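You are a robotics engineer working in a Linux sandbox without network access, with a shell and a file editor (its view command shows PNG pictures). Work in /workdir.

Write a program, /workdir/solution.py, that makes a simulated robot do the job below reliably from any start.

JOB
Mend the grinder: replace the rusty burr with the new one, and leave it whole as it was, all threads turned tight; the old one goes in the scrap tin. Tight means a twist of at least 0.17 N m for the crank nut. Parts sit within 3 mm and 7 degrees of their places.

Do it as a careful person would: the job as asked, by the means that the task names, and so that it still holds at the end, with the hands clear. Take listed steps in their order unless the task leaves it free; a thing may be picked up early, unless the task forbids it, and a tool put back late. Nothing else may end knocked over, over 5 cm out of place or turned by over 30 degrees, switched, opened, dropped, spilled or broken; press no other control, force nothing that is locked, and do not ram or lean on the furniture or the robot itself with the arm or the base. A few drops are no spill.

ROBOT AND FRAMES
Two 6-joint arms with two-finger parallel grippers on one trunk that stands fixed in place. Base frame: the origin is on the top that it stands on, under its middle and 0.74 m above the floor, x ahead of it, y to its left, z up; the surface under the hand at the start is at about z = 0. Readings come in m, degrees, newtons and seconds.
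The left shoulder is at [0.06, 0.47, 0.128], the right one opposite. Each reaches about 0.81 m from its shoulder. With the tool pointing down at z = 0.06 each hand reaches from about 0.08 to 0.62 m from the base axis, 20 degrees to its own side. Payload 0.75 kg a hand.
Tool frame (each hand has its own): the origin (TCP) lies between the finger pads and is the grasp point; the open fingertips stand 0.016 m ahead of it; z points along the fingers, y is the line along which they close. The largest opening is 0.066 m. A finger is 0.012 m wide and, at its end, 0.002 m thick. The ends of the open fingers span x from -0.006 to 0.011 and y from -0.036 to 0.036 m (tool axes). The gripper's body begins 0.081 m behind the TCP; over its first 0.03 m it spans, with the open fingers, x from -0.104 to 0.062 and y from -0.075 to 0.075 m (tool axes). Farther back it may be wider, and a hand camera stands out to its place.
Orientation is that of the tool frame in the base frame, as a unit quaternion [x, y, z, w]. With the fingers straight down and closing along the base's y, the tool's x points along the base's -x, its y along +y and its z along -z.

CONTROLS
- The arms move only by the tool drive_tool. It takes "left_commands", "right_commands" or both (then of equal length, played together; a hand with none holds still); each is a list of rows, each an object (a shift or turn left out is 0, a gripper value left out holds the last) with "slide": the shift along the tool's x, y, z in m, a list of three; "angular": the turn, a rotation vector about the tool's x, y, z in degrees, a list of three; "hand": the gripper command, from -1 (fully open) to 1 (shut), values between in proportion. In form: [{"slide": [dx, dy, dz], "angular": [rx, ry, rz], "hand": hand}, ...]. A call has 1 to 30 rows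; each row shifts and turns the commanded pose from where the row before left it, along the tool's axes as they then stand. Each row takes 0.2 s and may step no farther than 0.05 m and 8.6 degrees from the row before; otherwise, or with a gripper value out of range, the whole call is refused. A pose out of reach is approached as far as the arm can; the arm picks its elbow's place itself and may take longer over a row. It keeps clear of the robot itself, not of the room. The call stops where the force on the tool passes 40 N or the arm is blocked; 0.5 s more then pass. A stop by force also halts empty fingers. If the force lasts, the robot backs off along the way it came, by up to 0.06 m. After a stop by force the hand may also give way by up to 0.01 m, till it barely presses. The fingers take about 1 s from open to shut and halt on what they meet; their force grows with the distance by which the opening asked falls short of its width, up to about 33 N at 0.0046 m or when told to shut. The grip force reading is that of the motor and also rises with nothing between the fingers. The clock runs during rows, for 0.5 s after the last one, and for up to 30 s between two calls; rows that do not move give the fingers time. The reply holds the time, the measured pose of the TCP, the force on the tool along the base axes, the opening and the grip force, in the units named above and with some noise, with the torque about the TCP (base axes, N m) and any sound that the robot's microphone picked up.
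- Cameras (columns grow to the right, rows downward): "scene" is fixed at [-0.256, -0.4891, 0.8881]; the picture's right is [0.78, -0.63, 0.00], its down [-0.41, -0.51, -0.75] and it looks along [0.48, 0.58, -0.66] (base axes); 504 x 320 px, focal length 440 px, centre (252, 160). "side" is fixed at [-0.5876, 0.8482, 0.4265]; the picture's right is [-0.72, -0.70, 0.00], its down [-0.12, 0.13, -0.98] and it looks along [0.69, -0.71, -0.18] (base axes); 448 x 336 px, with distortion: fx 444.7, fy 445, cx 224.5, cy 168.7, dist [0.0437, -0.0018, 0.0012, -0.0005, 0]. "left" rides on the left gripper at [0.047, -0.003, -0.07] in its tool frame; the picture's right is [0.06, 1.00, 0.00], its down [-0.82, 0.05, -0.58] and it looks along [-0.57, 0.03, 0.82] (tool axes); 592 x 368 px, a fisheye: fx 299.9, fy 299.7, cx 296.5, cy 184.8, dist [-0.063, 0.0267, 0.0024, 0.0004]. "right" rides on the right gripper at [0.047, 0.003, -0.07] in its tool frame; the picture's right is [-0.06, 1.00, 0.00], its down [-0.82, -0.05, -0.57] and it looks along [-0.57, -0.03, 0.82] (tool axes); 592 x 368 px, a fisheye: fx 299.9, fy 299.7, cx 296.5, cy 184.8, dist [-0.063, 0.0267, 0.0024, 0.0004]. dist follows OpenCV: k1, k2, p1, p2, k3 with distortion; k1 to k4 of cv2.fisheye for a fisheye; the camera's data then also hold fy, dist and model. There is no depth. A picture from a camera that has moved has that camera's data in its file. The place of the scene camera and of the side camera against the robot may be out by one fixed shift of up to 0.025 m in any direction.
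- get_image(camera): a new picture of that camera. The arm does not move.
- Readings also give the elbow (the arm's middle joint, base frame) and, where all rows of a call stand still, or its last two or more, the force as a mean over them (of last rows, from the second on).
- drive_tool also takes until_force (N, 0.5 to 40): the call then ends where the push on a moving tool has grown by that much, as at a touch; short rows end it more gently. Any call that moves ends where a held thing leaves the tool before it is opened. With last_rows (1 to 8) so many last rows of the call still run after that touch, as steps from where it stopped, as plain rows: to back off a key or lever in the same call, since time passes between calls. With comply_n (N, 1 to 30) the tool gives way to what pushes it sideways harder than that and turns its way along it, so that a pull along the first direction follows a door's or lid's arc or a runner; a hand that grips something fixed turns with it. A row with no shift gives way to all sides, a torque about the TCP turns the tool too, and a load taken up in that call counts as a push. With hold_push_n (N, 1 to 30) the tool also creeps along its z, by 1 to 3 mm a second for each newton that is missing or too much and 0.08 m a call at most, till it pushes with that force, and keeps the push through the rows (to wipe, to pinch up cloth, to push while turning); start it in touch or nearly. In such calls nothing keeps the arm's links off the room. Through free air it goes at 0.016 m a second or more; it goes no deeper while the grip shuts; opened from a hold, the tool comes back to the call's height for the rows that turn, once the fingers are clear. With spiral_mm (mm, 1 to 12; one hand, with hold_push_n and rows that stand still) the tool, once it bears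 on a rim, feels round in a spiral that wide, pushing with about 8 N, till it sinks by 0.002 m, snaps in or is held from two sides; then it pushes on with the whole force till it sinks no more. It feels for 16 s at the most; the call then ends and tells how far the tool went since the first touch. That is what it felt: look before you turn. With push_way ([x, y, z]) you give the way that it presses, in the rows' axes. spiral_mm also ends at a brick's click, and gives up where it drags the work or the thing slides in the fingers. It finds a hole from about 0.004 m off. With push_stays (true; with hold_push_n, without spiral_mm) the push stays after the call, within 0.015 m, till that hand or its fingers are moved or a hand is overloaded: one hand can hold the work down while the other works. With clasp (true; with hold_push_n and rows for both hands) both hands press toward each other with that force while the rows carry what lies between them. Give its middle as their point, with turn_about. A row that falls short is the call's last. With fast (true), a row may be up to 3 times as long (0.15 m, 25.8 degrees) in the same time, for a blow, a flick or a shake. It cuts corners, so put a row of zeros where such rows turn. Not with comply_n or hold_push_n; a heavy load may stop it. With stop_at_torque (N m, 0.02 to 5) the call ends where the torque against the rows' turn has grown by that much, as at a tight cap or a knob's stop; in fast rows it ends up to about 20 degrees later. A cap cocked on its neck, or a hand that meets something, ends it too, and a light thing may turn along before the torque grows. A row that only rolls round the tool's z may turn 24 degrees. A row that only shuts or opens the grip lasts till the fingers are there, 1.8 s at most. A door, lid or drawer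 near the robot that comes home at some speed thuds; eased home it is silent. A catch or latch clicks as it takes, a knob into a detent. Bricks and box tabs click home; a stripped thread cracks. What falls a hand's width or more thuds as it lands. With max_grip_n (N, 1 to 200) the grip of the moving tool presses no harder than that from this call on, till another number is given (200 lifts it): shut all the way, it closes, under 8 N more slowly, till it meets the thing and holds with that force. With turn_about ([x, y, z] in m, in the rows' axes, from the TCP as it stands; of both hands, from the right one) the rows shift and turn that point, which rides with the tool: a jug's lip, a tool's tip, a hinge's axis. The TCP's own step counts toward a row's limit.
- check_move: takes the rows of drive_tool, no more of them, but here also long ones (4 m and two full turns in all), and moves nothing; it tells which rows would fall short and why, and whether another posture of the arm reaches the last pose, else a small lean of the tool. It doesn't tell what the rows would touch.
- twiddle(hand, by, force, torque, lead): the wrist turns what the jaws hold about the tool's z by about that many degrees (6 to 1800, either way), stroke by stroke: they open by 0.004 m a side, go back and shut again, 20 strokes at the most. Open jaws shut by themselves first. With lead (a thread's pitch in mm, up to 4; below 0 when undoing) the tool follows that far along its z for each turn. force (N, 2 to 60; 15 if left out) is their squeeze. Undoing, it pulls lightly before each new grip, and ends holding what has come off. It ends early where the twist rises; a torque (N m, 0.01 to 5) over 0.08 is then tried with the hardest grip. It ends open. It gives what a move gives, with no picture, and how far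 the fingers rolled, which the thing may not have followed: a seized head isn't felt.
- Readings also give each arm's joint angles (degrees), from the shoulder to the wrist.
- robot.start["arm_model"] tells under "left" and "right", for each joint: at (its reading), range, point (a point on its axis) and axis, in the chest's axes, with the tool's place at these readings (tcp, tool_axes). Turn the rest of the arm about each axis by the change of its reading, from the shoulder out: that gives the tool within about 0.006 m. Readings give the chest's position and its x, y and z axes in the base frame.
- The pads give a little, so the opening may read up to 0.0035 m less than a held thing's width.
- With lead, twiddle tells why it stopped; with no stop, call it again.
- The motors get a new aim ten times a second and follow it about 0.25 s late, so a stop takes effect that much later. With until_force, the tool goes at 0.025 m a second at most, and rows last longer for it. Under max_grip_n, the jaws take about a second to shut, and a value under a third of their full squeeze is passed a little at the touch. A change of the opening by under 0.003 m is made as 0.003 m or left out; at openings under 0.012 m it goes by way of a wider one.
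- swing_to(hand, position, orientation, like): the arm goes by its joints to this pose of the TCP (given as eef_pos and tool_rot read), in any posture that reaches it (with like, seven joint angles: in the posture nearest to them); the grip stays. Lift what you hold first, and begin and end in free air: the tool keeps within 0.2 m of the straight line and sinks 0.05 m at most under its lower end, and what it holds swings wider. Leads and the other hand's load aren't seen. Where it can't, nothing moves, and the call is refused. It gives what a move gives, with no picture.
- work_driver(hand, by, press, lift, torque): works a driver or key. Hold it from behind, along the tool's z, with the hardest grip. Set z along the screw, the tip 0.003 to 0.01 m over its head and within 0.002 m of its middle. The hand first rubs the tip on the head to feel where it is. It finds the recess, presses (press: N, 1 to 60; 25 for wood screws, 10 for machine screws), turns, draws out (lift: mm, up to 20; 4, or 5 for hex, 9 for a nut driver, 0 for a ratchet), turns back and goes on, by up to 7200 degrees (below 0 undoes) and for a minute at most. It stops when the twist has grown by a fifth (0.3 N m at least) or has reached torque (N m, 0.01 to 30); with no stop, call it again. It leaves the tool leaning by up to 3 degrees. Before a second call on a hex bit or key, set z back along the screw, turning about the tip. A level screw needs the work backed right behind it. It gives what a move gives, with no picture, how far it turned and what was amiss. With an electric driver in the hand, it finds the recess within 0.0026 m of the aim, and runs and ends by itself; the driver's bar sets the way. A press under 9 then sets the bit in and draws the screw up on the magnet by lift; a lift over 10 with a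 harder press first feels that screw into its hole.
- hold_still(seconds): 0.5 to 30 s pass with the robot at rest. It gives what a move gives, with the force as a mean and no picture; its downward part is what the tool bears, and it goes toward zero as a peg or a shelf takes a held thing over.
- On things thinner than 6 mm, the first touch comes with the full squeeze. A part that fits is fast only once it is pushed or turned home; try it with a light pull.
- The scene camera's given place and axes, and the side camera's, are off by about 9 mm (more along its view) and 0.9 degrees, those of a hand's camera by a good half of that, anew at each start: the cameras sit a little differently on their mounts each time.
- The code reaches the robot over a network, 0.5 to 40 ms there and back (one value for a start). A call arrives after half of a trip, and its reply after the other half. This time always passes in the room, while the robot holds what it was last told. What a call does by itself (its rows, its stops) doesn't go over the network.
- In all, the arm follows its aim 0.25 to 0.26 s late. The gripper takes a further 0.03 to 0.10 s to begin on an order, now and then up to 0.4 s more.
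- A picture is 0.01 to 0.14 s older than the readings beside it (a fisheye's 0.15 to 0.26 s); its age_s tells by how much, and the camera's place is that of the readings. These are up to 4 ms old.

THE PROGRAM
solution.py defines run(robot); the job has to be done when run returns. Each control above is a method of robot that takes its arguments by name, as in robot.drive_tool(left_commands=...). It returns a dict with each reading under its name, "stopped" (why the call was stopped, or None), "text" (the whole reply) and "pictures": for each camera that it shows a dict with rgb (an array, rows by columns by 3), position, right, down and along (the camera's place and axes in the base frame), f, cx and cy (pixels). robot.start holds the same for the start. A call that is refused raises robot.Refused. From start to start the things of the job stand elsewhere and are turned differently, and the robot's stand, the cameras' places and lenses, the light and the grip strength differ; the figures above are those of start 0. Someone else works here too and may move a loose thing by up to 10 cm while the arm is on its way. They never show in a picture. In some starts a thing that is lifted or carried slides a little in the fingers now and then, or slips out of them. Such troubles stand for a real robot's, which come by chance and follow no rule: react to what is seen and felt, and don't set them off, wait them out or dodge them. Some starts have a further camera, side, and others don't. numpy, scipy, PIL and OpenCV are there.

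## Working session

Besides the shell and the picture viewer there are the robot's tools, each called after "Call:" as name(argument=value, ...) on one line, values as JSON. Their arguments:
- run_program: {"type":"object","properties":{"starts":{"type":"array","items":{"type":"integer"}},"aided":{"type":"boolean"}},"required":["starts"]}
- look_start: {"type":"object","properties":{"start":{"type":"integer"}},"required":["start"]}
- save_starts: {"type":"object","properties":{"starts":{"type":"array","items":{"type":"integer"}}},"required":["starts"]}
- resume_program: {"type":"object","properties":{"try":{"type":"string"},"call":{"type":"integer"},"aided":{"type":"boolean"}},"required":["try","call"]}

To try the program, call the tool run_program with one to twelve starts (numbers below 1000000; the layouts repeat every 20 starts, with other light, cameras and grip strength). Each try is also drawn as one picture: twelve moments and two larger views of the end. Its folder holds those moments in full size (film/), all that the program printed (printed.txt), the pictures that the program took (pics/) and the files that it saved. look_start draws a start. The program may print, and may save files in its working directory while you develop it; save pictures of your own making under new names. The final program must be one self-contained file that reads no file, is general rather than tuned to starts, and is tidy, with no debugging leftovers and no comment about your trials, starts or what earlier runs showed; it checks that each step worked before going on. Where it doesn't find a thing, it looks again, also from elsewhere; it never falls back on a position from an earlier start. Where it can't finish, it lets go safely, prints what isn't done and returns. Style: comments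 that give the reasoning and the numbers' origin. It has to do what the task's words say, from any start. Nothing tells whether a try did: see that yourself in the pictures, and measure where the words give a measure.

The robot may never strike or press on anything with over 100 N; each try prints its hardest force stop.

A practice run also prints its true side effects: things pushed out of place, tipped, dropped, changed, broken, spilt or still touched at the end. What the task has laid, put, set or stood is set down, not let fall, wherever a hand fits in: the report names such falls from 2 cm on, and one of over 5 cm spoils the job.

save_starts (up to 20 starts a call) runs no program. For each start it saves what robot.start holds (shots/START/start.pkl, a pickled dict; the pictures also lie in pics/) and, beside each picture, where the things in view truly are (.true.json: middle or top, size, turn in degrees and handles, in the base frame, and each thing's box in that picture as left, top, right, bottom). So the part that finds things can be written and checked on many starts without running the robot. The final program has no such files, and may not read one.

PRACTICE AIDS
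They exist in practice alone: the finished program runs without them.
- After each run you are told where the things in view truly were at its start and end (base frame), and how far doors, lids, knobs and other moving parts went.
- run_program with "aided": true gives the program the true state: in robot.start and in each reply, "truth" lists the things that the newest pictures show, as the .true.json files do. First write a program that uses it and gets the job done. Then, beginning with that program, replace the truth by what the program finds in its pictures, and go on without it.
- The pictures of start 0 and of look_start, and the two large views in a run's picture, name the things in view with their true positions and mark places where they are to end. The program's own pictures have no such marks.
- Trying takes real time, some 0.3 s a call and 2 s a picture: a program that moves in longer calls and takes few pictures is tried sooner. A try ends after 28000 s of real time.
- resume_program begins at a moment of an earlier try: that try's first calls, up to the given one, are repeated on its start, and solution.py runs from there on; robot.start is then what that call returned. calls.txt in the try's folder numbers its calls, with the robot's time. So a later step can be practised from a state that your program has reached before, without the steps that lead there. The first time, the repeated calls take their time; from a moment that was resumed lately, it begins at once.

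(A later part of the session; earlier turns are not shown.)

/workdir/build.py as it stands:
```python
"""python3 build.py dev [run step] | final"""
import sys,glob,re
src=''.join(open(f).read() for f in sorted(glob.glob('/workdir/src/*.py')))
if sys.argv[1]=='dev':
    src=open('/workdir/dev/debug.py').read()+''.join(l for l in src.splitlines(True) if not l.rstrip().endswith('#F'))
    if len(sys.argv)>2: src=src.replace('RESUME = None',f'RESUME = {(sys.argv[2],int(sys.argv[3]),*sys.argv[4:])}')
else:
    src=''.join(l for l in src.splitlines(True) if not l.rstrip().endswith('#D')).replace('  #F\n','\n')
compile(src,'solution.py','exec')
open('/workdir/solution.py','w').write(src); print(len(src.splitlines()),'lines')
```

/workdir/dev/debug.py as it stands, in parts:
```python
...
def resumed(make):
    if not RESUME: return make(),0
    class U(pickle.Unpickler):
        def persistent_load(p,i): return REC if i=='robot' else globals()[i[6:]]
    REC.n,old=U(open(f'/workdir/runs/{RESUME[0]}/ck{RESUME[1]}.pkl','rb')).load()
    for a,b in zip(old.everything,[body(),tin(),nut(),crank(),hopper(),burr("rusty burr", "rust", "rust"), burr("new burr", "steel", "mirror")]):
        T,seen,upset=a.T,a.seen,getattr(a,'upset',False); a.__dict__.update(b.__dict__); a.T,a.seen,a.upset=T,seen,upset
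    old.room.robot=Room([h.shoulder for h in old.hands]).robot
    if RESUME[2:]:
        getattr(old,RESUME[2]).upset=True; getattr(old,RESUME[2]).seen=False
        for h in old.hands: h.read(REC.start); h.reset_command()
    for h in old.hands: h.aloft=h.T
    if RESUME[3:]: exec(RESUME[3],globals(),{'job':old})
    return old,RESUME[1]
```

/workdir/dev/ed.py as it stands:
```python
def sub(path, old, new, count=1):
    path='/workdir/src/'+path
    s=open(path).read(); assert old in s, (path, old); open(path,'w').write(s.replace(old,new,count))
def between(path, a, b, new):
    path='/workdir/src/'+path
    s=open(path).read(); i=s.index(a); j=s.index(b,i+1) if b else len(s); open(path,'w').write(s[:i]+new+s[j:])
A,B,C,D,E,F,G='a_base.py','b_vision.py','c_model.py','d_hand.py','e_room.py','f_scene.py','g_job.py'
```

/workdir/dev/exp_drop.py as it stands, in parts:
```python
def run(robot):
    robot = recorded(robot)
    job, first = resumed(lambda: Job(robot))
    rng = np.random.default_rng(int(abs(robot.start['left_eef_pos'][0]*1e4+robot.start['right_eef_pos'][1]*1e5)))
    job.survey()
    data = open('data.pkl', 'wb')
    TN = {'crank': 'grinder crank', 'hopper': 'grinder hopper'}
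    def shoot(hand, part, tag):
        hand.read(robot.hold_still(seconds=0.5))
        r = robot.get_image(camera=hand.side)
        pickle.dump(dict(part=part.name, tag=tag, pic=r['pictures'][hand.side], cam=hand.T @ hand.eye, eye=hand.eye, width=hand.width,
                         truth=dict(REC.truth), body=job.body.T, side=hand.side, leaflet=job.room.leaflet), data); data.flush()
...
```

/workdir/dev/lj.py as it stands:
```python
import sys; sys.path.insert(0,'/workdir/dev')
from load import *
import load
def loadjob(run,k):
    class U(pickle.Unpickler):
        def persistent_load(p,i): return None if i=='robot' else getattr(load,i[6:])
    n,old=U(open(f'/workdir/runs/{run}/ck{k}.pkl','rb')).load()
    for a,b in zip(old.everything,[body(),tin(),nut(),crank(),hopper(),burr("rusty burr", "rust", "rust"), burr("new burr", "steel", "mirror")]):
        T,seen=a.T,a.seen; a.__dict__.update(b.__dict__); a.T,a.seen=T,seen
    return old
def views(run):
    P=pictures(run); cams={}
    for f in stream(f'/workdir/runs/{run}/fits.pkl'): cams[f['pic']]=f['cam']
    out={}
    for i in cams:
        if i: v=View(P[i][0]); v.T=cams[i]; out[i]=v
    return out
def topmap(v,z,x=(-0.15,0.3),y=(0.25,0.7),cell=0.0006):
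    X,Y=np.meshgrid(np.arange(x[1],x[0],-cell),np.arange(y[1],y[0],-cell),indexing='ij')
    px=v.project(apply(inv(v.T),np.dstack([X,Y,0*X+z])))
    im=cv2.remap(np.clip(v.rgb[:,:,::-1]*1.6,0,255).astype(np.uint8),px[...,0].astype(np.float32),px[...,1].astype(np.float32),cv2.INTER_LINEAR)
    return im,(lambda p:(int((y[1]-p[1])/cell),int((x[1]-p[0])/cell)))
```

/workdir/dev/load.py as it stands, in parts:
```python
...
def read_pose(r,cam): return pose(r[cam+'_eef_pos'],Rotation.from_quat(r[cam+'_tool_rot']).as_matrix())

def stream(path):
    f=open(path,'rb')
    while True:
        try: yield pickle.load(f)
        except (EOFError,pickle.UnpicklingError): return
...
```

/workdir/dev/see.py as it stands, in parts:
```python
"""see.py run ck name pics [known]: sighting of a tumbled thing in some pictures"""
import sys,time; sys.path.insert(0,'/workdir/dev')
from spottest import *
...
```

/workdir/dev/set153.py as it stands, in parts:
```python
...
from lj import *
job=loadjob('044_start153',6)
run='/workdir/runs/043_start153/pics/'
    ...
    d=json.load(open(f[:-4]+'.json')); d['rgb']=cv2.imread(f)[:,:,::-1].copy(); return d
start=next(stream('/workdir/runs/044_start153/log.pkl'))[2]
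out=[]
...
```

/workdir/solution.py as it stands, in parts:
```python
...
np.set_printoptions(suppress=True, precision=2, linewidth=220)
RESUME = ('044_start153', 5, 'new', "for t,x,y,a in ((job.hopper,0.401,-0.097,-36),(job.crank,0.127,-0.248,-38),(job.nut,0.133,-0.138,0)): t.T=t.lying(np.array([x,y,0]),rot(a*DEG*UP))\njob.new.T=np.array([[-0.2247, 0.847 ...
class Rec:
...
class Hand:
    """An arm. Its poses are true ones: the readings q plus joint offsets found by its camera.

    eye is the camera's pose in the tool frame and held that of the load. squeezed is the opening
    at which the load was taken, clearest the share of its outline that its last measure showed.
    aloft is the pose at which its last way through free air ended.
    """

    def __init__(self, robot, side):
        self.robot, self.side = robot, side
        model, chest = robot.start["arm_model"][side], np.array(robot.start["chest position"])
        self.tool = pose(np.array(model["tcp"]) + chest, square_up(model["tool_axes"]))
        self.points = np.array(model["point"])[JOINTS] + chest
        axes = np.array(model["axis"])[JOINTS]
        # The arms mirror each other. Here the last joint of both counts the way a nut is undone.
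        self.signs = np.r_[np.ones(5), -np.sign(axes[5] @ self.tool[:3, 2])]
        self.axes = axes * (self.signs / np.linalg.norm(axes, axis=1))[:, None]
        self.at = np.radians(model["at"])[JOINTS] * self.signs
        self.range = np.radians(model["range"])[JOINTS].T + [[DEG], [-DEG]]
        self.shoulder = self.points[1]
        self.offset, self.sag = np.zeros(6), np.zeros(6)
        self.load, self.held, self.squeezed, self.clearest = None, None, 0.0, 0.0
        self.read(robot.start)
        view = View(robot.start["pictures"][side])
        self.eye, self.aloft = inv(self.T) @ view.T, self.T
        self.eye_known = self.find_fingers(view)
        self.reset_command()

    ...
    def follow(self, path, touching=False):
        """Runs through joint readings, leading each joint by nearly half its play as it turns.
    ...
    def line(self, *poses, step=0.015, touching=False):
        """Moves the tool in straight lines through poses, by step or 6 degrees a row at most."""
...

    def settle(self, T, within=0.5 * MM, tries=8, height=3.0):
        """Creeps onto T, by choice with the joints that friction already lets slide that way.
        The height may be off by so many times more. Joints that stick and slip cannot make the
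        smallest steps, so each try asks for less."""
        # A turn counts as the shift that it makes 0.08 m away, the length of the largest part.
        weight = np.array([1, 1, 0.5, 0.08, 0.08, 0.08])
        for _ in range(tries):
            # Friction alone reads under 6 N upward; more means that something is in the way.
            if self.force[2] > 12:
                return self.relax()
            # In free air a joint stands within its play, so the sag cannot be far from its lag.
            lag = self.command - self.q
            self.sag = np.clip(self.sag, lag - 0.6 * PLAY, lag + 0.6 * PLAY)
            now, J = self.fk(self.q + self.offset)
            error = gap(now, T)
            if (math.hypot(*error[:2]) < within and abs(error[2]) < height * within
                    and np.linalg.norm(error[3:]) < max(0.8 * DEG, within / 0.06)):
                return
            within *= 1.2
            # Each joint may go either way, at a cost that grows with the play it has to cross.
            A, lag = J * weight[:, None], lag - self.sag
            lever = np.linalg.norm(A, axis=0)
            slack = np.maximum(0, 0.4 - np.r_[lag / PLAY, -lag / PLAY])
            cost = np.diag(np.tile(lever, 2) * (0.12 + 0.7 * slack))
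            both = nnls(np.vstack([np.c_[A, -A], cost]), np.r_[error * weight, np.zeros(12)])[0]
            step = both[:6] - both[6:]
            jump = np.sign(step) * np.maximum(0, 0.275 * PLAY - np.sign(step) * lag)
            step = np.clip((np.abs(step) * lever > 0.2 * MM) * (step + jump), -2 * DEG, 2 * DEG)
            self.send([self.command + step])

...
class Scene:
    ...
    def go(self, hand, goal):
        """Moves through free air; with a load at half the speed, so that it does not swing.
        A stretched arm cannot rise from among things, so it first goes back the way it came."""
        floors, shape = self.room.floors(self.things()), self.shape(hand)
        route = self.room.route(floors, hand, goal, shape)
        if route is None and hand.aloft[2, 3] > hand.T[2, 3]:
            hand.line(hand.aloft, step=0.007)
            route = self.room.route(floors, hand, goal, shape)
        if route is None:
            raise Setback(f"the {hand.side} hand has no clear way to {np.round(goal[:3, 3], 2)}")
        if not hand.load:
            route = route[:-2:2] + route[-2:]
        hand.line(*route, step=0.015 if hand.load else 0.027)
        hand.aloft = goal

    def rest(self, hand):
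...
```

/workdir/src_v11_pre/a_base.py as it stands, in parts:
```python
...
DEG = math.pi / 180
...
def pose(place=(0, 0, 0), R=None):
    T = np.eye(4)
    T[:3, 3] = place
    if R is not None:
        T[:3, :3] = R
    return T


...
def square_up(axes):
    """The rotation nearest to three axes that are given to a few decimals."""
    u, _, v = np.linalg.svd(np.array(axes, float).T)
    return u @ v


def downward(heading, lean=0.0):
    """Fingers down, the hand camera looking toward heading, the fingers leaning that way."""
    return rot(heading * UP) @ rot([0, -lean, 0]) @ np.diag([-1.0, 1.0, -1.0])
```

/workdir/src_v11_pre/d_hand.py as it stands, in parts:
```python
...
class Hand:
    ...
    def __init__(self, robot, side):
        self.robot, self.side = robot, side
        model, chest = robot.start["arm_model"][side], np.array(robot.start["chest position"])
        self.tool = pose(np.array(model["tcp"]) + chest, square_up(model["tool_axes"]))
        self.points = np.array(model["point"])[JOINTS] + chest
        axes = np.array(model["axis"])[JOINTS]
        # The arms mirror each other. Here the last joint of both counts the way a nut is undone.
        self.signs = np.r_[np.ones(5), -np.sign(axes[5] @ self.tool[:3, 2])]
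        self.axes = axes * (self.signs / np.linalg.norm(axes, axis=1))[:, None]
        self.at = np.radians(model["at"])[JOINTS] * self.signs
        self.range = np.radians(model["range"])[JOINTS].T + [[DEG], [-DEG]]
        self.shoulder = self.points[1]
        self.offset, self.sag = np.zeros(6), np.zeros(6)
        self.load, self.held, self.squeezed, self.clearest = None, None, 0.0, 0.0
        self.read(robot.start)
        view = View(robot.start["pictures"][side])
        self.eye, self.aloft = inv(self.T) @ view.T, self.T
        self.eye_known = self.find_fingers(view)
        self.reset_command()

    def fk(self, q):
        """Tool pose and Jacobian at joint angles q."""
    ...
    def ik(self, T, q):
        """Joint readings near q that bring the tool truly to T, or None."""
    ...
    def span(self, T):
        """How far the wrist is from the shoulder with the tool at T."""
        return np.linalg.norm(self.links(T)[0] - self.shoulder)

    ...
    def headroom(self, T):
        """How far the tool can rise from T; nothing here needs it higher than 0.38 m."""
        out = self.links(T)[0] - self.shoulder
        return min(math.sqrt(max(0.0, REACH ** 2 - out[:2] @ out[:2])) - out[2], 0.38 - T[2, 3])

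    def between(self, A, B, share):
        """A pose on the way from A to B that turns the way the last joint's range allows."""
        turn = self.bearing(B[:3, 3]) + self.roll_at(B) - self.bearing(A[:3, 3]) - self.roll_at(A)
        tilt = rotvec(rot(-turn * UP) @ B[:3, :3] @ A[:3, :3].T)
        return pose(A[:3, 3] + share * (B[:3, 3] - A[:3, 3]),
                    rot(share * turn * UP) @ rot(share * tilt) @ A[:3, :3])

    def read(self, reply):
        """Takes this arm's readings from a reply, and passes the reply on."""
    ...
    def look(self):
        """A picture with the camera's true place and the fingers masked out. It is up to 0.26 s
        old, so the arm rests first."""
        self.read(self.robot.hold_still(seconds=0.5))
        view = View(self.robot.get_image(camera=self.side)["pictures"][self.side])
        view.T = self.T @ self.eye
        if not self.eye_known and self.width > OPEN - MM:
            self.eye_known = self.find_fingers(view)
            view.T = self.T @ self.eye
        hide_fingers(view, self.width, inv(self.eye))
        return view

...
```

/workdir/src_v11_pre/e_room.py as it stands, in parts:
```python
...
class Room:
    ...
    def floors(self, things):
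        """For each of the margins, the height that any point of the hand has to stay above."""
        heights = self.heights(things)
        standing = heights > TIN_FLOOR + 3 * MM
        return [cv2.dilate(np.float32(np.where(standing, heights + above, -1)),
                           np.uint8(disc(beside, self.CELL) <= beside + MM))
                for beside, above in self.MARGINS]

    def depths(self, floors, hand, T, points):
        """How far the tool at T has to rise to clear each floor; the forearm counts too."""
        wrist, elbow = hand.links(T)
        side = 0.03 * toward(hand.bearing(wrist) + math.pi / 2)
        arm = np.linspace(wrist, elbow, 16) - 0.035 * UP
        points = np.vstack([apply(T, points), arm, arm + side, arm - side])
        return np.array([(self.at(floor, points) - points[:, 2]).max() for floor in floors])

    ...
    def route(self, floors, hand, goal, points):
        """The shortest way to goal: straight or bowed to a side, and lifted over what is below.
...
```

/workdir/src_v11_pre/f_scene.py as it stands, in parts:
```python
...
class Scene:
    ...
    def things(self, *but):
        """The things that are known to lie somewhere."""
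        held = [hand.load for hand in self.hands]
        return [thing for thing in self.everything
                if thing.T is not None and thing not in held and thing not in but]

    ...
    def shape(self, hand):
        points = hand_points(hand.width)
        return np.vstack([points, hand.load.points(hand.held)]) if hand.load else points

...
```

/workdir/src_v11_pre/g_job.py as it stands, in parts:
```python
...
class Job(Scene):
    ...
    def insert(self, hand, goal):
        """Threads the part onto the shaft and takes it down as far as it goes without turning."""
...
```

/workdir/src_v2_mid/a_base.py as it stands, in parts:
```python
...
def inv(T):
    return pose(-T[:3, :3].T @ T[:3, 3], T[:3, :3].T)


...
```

```bash
cd /workdir && head -8 runs/049_start153/out.txt | cut -c1-200; ls runs/043_start153/pics | tail -6; python3 - <<'EOF'
import sys,json; sys.path.insert(0,'/workdir/dev')
from see import *
def cam(n):
    j=json.load(open(f'/workdir/runs/043_start153/pics/{n}_right.json'))
    return pose(j['position'],square_up([j['right'],j['down'],j['along']]))
L=list(stream('/workdir/runs/044_start153/log.pkl'))
r=L[0][2]; p=r['pictures'].get('right')
job=loadjob('044_start153',5); h=job.hands[1]
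import glob
names=sorted(glob.glob('/workdir/runs/043_start153/pics/*_right.json'))[-3:]
print(names)
last=None
for n,k,r in L:
    if 'right_eef_pos' in r: last=r
    if n=='get_image' and k['camera']=='right':
        p=r['pictures']['right']; eye=inv(read_pose(last,'right'))@pose(p['position'],square_up([p['right'],p['down'],p['along']])); break
for nm in names:
    T=cam(nm.split('/')[-1][:3])@inv(eye)
    off=h.offset.copy(); h.offset=off*0
    q=h.q
    A=h.T
    for s in np.linspace(0,1,30): q=h.ik(h.between(A,T,s),q)
    h.offset=off; W=h.fk(q+off)[0]
    print(nm[-14:],W[:3,3],W[:3,2],h.span(W),q/DEG)
    if nm.endswith('348_right.json'):
        s=open('/tmp/hook2.txt').read().replace("h.T@pose((0.03,0,-0.06))",f"np.array({W.round(6).tolist()})"); open('/tmp/hook3.txt','w').write(s)
EOF
cat /tmp/hook3.txt
```

```text
[238 p0 674s] hand [0.37 0.09 0.05] [-0.45  0.58 -0.68] 0.6033579197369561 [0.39 0.07 0.11]
[238 p0 674s] ===== seat the new burr
[238 p0 674s] checkpoint 5 call 238
[238 p0 674s] SETBACK the right arm cannot reach [0.39 0.07 0.11]
[238 p0 674s] SETBACK the right arm cannot reach [0.39 0.07 0.11]
[238 p0 674s] SETBACK the right arm cannot reach [0.39 0.07 0.11]
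[238 p0 674s] SETBACK the right arm cannot reach [0.39 0.07 0.11]
[238 p0 674s] SETBACK the right arm cannot reach [0.39 0.07 0.11]
386_right.json
386_right.png
391_right.json
391_right.png
395_right.json
395_right.png
['/workdir/runs/043_start153/pics/386_right.json', '/workdir/runs/043_start153/pics/391_right.json', '/workdir/runs/043_start153/pics/395_right.json']
386_right.json [0.15 0.08 0.18] [ 0.05  0.34 -0.94] 0.547299885492473 [80.   27.67 61.42  2.59 70.29 -0.17]
391_right.json [0.41 0.04 0.08] [-0.43  0.59 -0.68] 0.5921722672448864 [  42.3    58.52   35.06   49.52   82.73 -103.43]
395_right.json [0.38 0.07 0.05] [-0.46  0.57 -0.68] 0.5975850067782449 [  45.43   63.5    29.62   49.62   82.32 -104.48]cat: /tmp/hook3.txt: No such file or directory
```

```bash
cd /workdir && python3 - <<'EOF'
import sys; sys.path.insert(0,'dev')
from ed import *
sub(D,'''    aloft is the pose at which its last way through free air ended.
''','''    aloft holds the readings at which its last way through free air ended.
''')
sub(D,"self.eye, self.aloft = inv(self.T) @ view.T, self.T","self.eye, self.aloft = inv(self.T) @ view.T, self.q")
sub(D,'''    def settle(self, T, within''','''    def retreat(self):
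        """Goes back up the way it came down, by its joints, which can always undo a move."""
        if self.fk(self.aloft + self.offset)[0][2, 3] > self.T[2, 3] + 0.01:
            self.follow(np.linspace(self.q, self.aloft, 16)[1:])

    def settle(self, T, within''')
sub(F,'''        if route is None and hand.aloft[2, 3] > hand.T[2, 3]:
            hand.line(hand.aloft, step=0.007)
''','''        if route is None:
            hand.retreat()
''')
sub(F,"        hand.aloft = goal\n","        hand.aloft = hand.q\n")
EOF
sed -i 's/for h in old.hands: h.aloft=h.T/for h in old.hands: h.aloft=h.q/' dev/debug.py
python3 - <<'EOF'
s=open('/tmp/hook2.txt').read().replace("h.T@pose((0.03,0,-0.06))","np.radians([42.3,58.52,35.06,49.52,82.73,-103.43])").replace(",h.aloft[:3,3])",")")
open('/tmp/hook3.txt','w').write(s); print(s)
EOF
python3 build.py dev 044_start153 5 new "$(cat /tmp/hook3.txt)"; grep -n aloft solution.py | cut -c1-150
```

```text
for t,x,y,a in ((job.hopper,0.401,-0.097,-36),(job.crank,0.127,-0.248,-38),(job.nut,0.133,-0.138,0)): t.T=t.lying(np.array([x,y,0]),rot(a*DEG*UP))
job.new.T=np.array([[-0.2247, 0.84715, 0.48151, 0.31265], [-0.12526, 0.46494, -0.87644, 0.19844], [-0.96635, -0.25724, 0.00164, 0.023], [0.0, 0.0, 0.0, 1.0]])
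h=job.hands[1]; h.aloft=np.radians([42.3,58.52,35.06,49.52,82.73,-103.43]); say('hand',h.T[:3,3],h.T[:3,2],h.span(h.T))
2352 lines
5:RESUME = ('044_start153', 5, 'new', "for t,x,y,a in ((job.hopper,0.401,-0.097,-36),(job.crank,0.127,-0.248,-38),(job.nut,0.133,-0.138,0)): t.T=t.lyi
67:    for h in old.hands: h.aloft=h.q
781:    aloft holds the readings at which its last way through free air ended.
800:        self.eye, self.aloft = inv(self.T) @ view.T, self.q
969:        if self.fk(self.aloft + self.offset)[0][2, 3] > self.T[2, 3] + 0.01:
970:            self.follow(np.linspace(self.q, self.aloft, 16)[1:])
1432:        hand.aloft = hand.q
```

Call:
resume_program(try="043_start153", call=355, aided=true)

```text
start 153: the program ran to its end; ended at 674 s after 2 calls; force stops 1, the hardest at 40 N; side effects: none; picture: runs/050_start153/film.png
truly, at the start (base frame, m): new burr middle [0.354, 0.114, 0.011], turned 16.0 degrees; grinder hopper middle [0.245, 0.0, 0.138], turned -90.0 degrees; grinder crank middle [0.245, -0.042, 0.189], turned -90.0 degrees; crank nut middle [0.245, 0.0, 0.188], turned -90.0 degrees; rusty burr middle [0.245, 0.0, 0.108], turned -90.0 degrees; scrap tin top [0.298, -0.256, 0.004], turned -54.0 degrees; scrap tin middle [0.298, -0.256, 0.013], turned -54.0 degrees; grinder drawer middle [0.227, 0.0, 0.028], slid to 0.0 (shut 0.0, open 0.065); leaflet middle [0.587, -0.075, 0.133], turned -93.0 degrees
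truly, at the end (base frame, m): new burr middle [0.361, 0.106, 0.025], turned 31.0 degrees; grinder hopper middle [0.401, -0.097, 0.031], turned -126.0 degrees; grinder crank middle [0.127, -0.248, 0.02], turned -128.0 degrees; crank nut middle [0.133, -0.138, 0.007], turned 19.0 degrees; rusty burr middle [0.301, -0.257, 0.015], turned -118.0 degrees; scrap tin top [0.298, -0.256, 0.004], turned -54.0 degrees; grinder drawer middle [0.227, 0.0, 0.028], slid to 0.0 (shut 0.0, open 0.065); leaflet middle [0.587, -0.075, 0.133], turned -93.0 degrees; scrap tin middle [0.298, -0.256, 0.013], turned -54.0 degrees
truly, parts that move: grinder drawer slides from 0 (shut) to 65 (open) mm: 0 at the start, 0 to 0 on the way, 0 at the end
Trying again: the right hand has no clear way to [ 0.28 -0.47  0.32].
Trying again: the right hand has no clear way to [ 0.28 -0.47  0.32].
Trying again: the right hand has no clear way to [ 0.28 -0.47  0.32].
Trying again: the right hand has no clear way to [ 0.28 -0.47  0.32].
Trying again: the right hand has no clear way to [ 0.28 -0.47  0.32].
Trying again: the right hand has no clear way to [ 0.28 -0.47  0.32].
Trying again: the right hand has no clear way to [ 0.28 -0.47  0.32].
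Trying again: the right hand has no clear way to [ 0.28 -0.47  0.32].
Trying again: the right hand has no clear way to [ 0.28 -0.47  0.32].
Trying again: the right hand has no clear way to [ 0.28 -0.47  0.32].
Trying again: the right hand has no clear way to [ 0.28 -0.47  0.32].
Trying again: the right hand has no clear way to [ 0.28 -0.47  0.32].
Stopped: the new burr could not be brought to the seat. Not done: seat the new burr; put the hopper back; put the crank back; screw the crank nut tight; see that all is in its place.
The right hand is not clear yet: the right hand has no clear way to [ 0.28 -0.47  0.32].
The right hand is not clear yet: the right hand has no clear way to [ 0.28 -0.47  0.32].
The right hand is not clear yet: the right hand has no clear way to [ 0.28 -0.47  0.32].
```

```bash
cd /workdir && head -4 runs/050_start153/out.txt | cut -c1-200; cat runs/050_start153/calls.txt | tail -4; sed -n 1418,1440p runs/050_start153/solution.py; python3 - <<'EOF'
import sys,json; sys.path.insert(0,'/workdir/dev')
from see import *
job=loadjob('050_start153',5); h=job.hands[1]
print(h.q/DEG,h.aloft/DEG,h.offset/DEG,h.T[:3,3]*1000,h.fk(h.aloft+h.offset)[0][:3,3]*1000)
EOF
```

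```text
[238 p0 674s] hand [0.37 0.09 0.07] [-0.45  0.59 -0.68] 0.6040054181265515
[238 p0 674s] ===== seat the new burr
[238 p0 674s] checkpoint 5 call 238
[238 p0 674s] SETBACK the right hand has no clear way to [ 0.28 -0.47  0.32]
354 671.9 s drive_tool
355 672.9 s drive_tool
356 673.7 s swing_to
357 674.5 s swing_to

    def go(self, hand, goal):
        """Moves through free air; with a load at half the speed, so that it does not swing.
        A stretched arm cannot rise from among things, so it first goes back the way it came."""
        floors, shape = self.room.floors(self.things()), self.shape(hand)
        route = self.room.route(floors, hand, goal, shape)
        if route is None:
            hand.retreat()
            route = self.room.route(floors, hand, goal, shape)
        if route is None:
            raise Setback(f"the {hand.side} hand has no clear way to {np.round(goal[:3, 3], 2)}")
        if not hand.load:
            route = route[:-2:2] + route[-2:]
        hand.line(*route, step=0.015 if hand.load else 0.027)
        hand.aloft = hand.q

    def rest(self, hand):
        """Straight before its shoulder, and higher than anything on the table."""
        place = (0.28, hand.shoulder[1], 0.32)
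        if np.linalg.norm(hand.T[:3, 3] - place) > 0.05:
            self.go(hand, pose(place, downward(0)))

    def viewpoint(self, hand, target, distance, heading=None):
[  47.47   67.29   19.68   49.01   83.99 -108.78] [  42.3    58.52   35.06   49.52   82.73 -103.43] [ 0.17  0.02  0.63 -2.31  0.01  0.83] [374.89  89.96  66.08] [405.36  43.31  75.63]
```

```bash
cd /workdir && python3 - <<'EOF'
import sys; sys.path.insert(0,'dev')
from ed import *
sub(D,"[0][2, 3] > self.T[2, 3] + 0.01:","[0][2, 3] > self.T[2, 3]:")
EOF
python3 build.py dev 044_start153 5 new "$(cat /tmp/hook3.txt)"; python3 - <<'EOF'
import sys,json; sys.path.insert(0,'/workdir/dev')
from see import *
job=loadjob('050_start153',5); h=job.hands[1]; h.q=h.aloft
fl=job.room.floors(job.things()); r=job.room.route(fl,h,pose((0.28,-0.47,0.32),downward(0)),job.shape(h))
print(None if r is None else len(r), job.room.depths(fl,h,h.T,job.shape(h)), h.headroom(h.T))
EOF
```

```text
2352 lines
52 [-0.01  0.06] 0.04864969961479981
```

Call:
resume_program(try="043_start153", call=355, aided=true)

```text
start 153: the program ran to its end; ended at 1206 s after 347 calls; force stops 1, the hardest at 40 N; side effects: none; picture: runs/051_start153/film.png
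truly, at the start (base frame, m): new burr middle [0.354, 0.114, 0.011], turned 16.0 degrees; grinder hopper middle [0.245, 0.0, 0.138], turned -90.0 degrees; grinder crank middle [0.245, -0.042, 0.189], turned -90.0 degrees; crank nut middle [0.245, 0.0, 0.188], turned -90.0 degrees; rusty burr middle [0.245, 0.0, 0.108], turned -90.0 degrees; scrap tin top [0.298, -0.256, 0.004], turned -54.0 degrees; scrap tin middle [0.298, -0.256, 0.013], turned -54.0 degrees; grinder drawer middle [0.227, 0.0, 0.028], slid to 0.0 (shut 0.0, open 0.065); leaflet middle [0.587, -0.075, 0.133], turned -93.0 degrees
truly, at the end (base frame, m): new burr middle [0.245, 0.0, 0.108], turned -90.0 degrees; grinder hopper middle [0.245, 0.0, 0.138], turned -90.0 degrees; grinder crank middle [0.245, -0.042, 0.189], turned -91.0 degrees; crank nut middle [0.245, 0.0, 0.189], turned -28.0 degrees; rusty burr middle [0.301, -0.257, 0.015], turned -118.0 degrees; scrap tin top [0.298, -0.256, 0.004], turned -54.0 degrees; scrap tin middle [0.298, -0.256, 0.013], turned -54.0 degrees
truly, parts that move: grinder drawer slides from 0 (shut) to 65 (open) mm: 0 at the start, 0 to 0 on the way, 0 at the end
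The grinder is mended; its crank nut is turned to 0.26 N m.
```

```bash
cd /workdir && rm -rf src_v11_pre && cp -r src src_v11 && (timeout 560 python3 dev/plansim.py 0 20 2>&1 | tail -30 | cut -c1-220)
```

```text
0 ok 6s cra:l3.0(0.07,0.18) cra:l3.2(0.33,0.34) hop:l3.2(0.51,0.36) rus:l0.7! new:l0.3! hop:l0.2! cra:l0.2! cra:l0.0!
1 ok 5s cra:l3.0(0.25,0.28) cra:l3.2(0.29,0.38) hop:l3.2(0.43,0.46) rus:r2.2! new:l0.2! hop:l0.2! cra:l0.2! cra:l0.0!
2 ok 6s cra:r3.2(0.33,-0.14) cra:r3.2(0.13,-0.20) hop:r3.3(0.41,-0.40) rus:r0.8! new:l0.3! hop:r0.2! cra:r0.2! cra:r0.2!
3 ok 5s cra:l3.0(0.23,0.28) cra:l3.2(0.07,0.22) hop:l3.2(0.35,0.34) rus:r2.0! new:r2.4! hop:l0.2! cra:l0.2! cra:l0.0!
4 ok 5s cra:l3.5(0.37,0.14) cra:l3.2(0.31,0.26) hop:l3.5(0.37,0.38) rus:r0.9! new:l0.3! hop:l0.4! cra:l0.2! cra:l0.5!
5 ok 5s cra:l3.1(0.13,0.16) cra:l3.2(0.19,0.26) hop:l3.3(0.27,0.38) rus:r1.4! new:l0.4! hop:l0.2! cra:l0.2! cra:l0.1!
6 ok 7s cra:l3.0(0.25,0.24) cra:l3.2(0.07,0.18) hop:l3.2(0.33,0.46) rus:r1.4! new:l3.3(0.21,0.34) new:l0.2! hop:l0.1! cra:l0.2! cra:l0.0!
7 ok 6s cra:r3.0(0.13,-0.20) cra:r3.2(0.23,-0.26) hop:r3.2(0.29,-0.44) rus:r0.4! new:l1.4! hop:r0.2! cra:r0.2! cra:r0.0!
8 ok 9s cra:l3.0(0.11,0.14) cra:l3.2(0.31,0.40) hop:l3.2(0.11,0.26) rus:l3.2(0.17,-0.04) rus:r0.6! new:l0.2! hop:l0.2! cra:l0.2! cra:l0.0!
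9 ok 5s cra:l3.5(0.11,0.16) cra:l3.2(0.35,0.12) hop:l3.5(0.39,0.32) rus:r0.9! new:l0.2! hop:l0.4! cra:l0.2! cra:l0.5!
10 ok 6s cra:r3.4(0.13,-0.16) cra:r3.2(0.15,-0.26) hop:r3.4(0.51,-0.22) rus:r0.9! new:l0.3! hop:r0.4! cra:r0.2! cra:r0.4!
11 ok 5s cra:l3.1(0.35,0.26) cra:l3.2(0.09,0.12) hop:l3.3(0.29,0.38) rus:r1.8! new:l0.2! hop:l0.2! cra:l0.2! cra:l0.1!
12 ok 6s cra:r3.8(0.39,-0.18) cra:r3.4(0.09,-0.22) hop:r3.8(0.51,-0.24) rus:r1.1! new:l0.4! hop:r0.7! cra:r0.3! cra:r0.9!
13 ok 6s cra:r3.5(0.39,-0.14) cra:r3.2(0.11,-0.16) hop:r3.5(0.43,-0.40) rus:r0.9! new:l0.4! hop:r0.4! cra:r0.2! cra:r0.5!
14 ok 5s cra:l3.1(0.35,0.22) cra:l3.2(0.45,0.14) hop:l3.3(0.29,0.34) rus:r1.8! new:l0.2! hop:l0.2! cra:l0.2! cra:l0.1!
15 ok 5s cra:l3.1(0.13,0.14) cra:l3.2(0.29,0.36) hop:l3.3(0.15,0.26) rus:r1.8! new:l0.8! hop:l0.2! cra:l0.2! cra:l0.1!
16 ok 6s cra:l3.2(0.35,0.22) cra:l3.2(0.23,0.24) hop:l3.3(0.31,0.36) rus:r1.8! new:l0.5! hop:l0.2! cra:l0.2! cra:l0.2!
17 ok 6s cra:r3.1(0.13,-0.14) cra:r3.2(0.07,-0.24) hop:r3.3(0.43,-0.34) rus:r0.8! new:l0.8! hop:r0.2! cra:r0.2! cra:r0.1!
18 ok 9s cra:l3.0(0.29,0.32) cra:l3.2(0.33,0.40) hop:l3.2(0.39,0.52) rus:l3.2(0.17,0.00) rus:r0.1! new:l0.2! hop:l0.2! cra:l0.2! cra:l0.0!
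19 ok 6s cra:l3.5(0.13,0.16) cra:r3.2(0.11,-0.16) hop:r3.5(0.39,-0.16) rus:r0.5! new:l0.2! hop:r0.4! cra:r0.2! cra:l0.5!
```

```bash
cd /workdir && python3 build.py final && cp solution.py final_052.py && awk 'length>100' solution.py | head; grep -n -e "say(" -e "trace(" -e "#D" -e "#F" -e "open(" -e pickle -e truth solution.py; python3 -m pyflakes solution.py 2>&1 | head; python3 -c "import ast;ast.parse(open('solution.py').read())"; wc -l solution.py; diff final_043.py solution.py | head -150
```

```text
2252 lines
51:    sine, cosine = np.linalg.norm(axis), (np.trace(R) - 1) / 2
python3.13: No module named pyflakes
2252 solution.py
327,328c327,329
<     depth, index = cast(items, view.rays(np.vstack([pixels, pixels + normals, pixels - normals])))
<     depth, (_, ahead, behind) = depth[:len(pixels)], np.split(index, 3)
---
>     rays = view.rays(np.vstack([pixels, pixels + normals, pixels - normals]))
>     depth, index = cast(items, rays)
>     _, ahead, behind = np.split(index, 3)
334,337c335,336
<     covered = np.linalg.norm(points, axis=1) - depth
<     # A steel wall that stands upright mirrors the table, and so has no outline against it.
<     unseen = (stuff[inner] == "mirror") & (abs(view.T[2, :3] @ T[:3, 2]) > 0.7)
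<     border = (covered < 4 * MM) & (inner == owner) & (stuff[inner] != stuff[outer]) & ~unseen
---
>     covered = np.linalg.norm(points, axis=1) - depth[:len(points)]
>     border = (covered < 4 * MM) & (inner == owner) & (stuff[inner] != stuff[outer])
338a338,348
>     # Upright steel that is seen from above mirrors the table, and so has no outline against it.
>     # That goes for a thing's walls or, if it lies on its side, for its flat faces. Seen head-on,
>     # such a face is darker than the table, but then it merges with the walls.
>     if abs(view.T[2, :3] @ T[:3, 2]) > 0.7:
>         border &= stuff[inner] != "mirror"
>     else:
>         level = (rays @ T[:3, 2] * depth).reshape(3, -1) - points @ T[:3, 2]
>         face = np.abs(np.where(flip, level[1], level[2])) < 0.01 * MM
>         head_on = abs(rays.mean(0) @ T[:3, 2]) > 0.8
>         seen = ~face | (stuff[inner] != "steel") | ((stuff[outer] == "none") == head_on)
>         border, crease = border & seen, crease & seen
625c635
<         Lathe(wall, [(20.6, 119), (16.6, 97)], rims=[]),
---
>         Lathe(wall, [(20.6, 119), (16.6, 97)], rims=[1] if wall == "mirror" else []),
701a712
>     aloft holds the readings at which its last way through free air ended.
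720c731
<         self.eye = inv(self.T) @ view.T
---
>         self.eye, self.aloft = inv(self.T) @ view.T, self.q
767a779,782
>     def span(self, T):
>         """How far the wrist is from the shoulder with the tool at T."""
>         return np.linalg.norm(self.links(T)[0] - self.shoulder)
> 
774c789
<         span, forearm = np.linalg.norm(wrist - self.shoulder), (wrist - elbow) / LINK
---
>         span, forearm = self.span(T), (wrist - elbow) / LINK
882a898,902
>     def retreat(self):
>         """Goes back up the way it came down, by its joints, which can always undo a move."""
>         if self.fk(self.aloft + self.offset)[0][2, 3] > self.T[2, 3]:
>             self.follow(np.linspace(self.q, self.aloft, 16)[1:])
> 
1042,1043c1062,1064
< def identify(view, thing, poses, others=()):
<     """The best fit from any of the poses: resting as guessed or, after a tumble, leaning."""
---
> def identify(view, thing, poses, others=(), shifts=(18,)):
>     """The best fit from any of the poses: resting as guessed or, after a tumble, leaning.
>     shifts tell how many pixels round each pose its outline is first sought."""
1048,1051c1069,1079
<     fits = sorted((refit(T, shift=18) for T in poses), key=evidence, reverse=True)
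<     fits = [found for found in fits[:3] if found.count]
<     fits = [refit(turned(view, thing, found.T, others))
<             if thing.marks and abs(found.T[2, 2]) > 0.9 else found for found in fits]
---
>     fits = [refit(T, shift=shift) for T in poses for shift in shifts]
>     fits = [found for found in sorted(fits, key=evidence, reverse=True)[:3] if found.count]
>     if thing.marks and fits and abs(fits[0].T[2, 2]) < 0.5 and fits[0].share > 0.5:
>         # On its side a ring shows several rims close together, and a fit may catch the wrong
>         # one. So it is tried again a little along the ring's axis, swung, and end for end.
>         T, centre = fits[0].T, thing.centre(fits[0].T)
>         starts = [upright(*(centre + shift * MM * T[:3, 2]), turn * DEG) @ pose(-centre) @ T
>                   for shift in (-4, 0, 4) for turn in (-10, 0, 10, 180)]
>         fits.append(max((refit(start, reaches=(5, 4, 3, 2, 2)) for start in starts), key=evidence))
>     if thing.marks:
>         fits = [refit(turned(view, thing, found.T, others)) for found in fits if found.count]
1320,1321c1348,1354
<         """Moves through free air; with a load at half the speed, so that it does not swing."""
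<         route = self.room.route(self.room.floors(self.things()), hand, goal, self.shape(hand))
---
>         """Moves through free air; with a load at half the speed, so that it does not swing.
>         A stretched arm cannot rise from among things, so it first goes back the way it came."""
>         floors, shape = self.room.floors(self.things()), self.shape(hand)
>         route = self.room.route(floors, hand, goal, shape)
>         if route is None:
>             hand.retreat()
>             route = self.room.route(floors, hand, goal, shape)
1326a1360
>         hand.aloft = hand.q
1460c1494,1496
<             best = identify(view, thing, [guess], self.around(place, thing))
---
>             # Tumbled steel may have the table's colour, which leads a search by colour astray.
>             shifts = (18, 0) if thing.upset else (18,)
>             best = identify(view, thing, [guess], self.around(place, thing), shifts)
1686a1723,1725
>         # In an arm that is stretched out low, with the elbow bent by under 30 degrees, the
>         # joints' friction can read as a push of 40 N and stop it. That is the last resort.
>         strain += 12 * (T[2, 3] < DECK and hand.span(T) > 2 * LINK * math.cos(15 * DEG))
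1745c1784
<             failures[way.hand] + 2 * failures[way.hand, id(way.grip)] + 5 * failures[way.to]))
---
>             failures[way.hand] ** 2 + 2 * failures[way.hand, id(way.grip)] + 5 * failures[way.to]))
1854c1893,1895
<         if not self.spot(hand.look(), part):
---
>         found = self.sighting(hand.look(), part)
>         # It may have been moved by up to 10 cm; what shows much farther off only looks like it.
>         if not found.count or np.linalg.norm(part.centre(found.T) - part.centre()) > 0.13:
1855a1897
>         self.note(part, found.T)
1894c1936
<         hand.line(self.backed(hand.T, min(0.03, hand.headroom(hand.T))), step=0.006)
---
>         hand.line(self.backed(hand.T, np.clip(hand.headroom(hand.T), 0, 0.03)), step=0.006)
```

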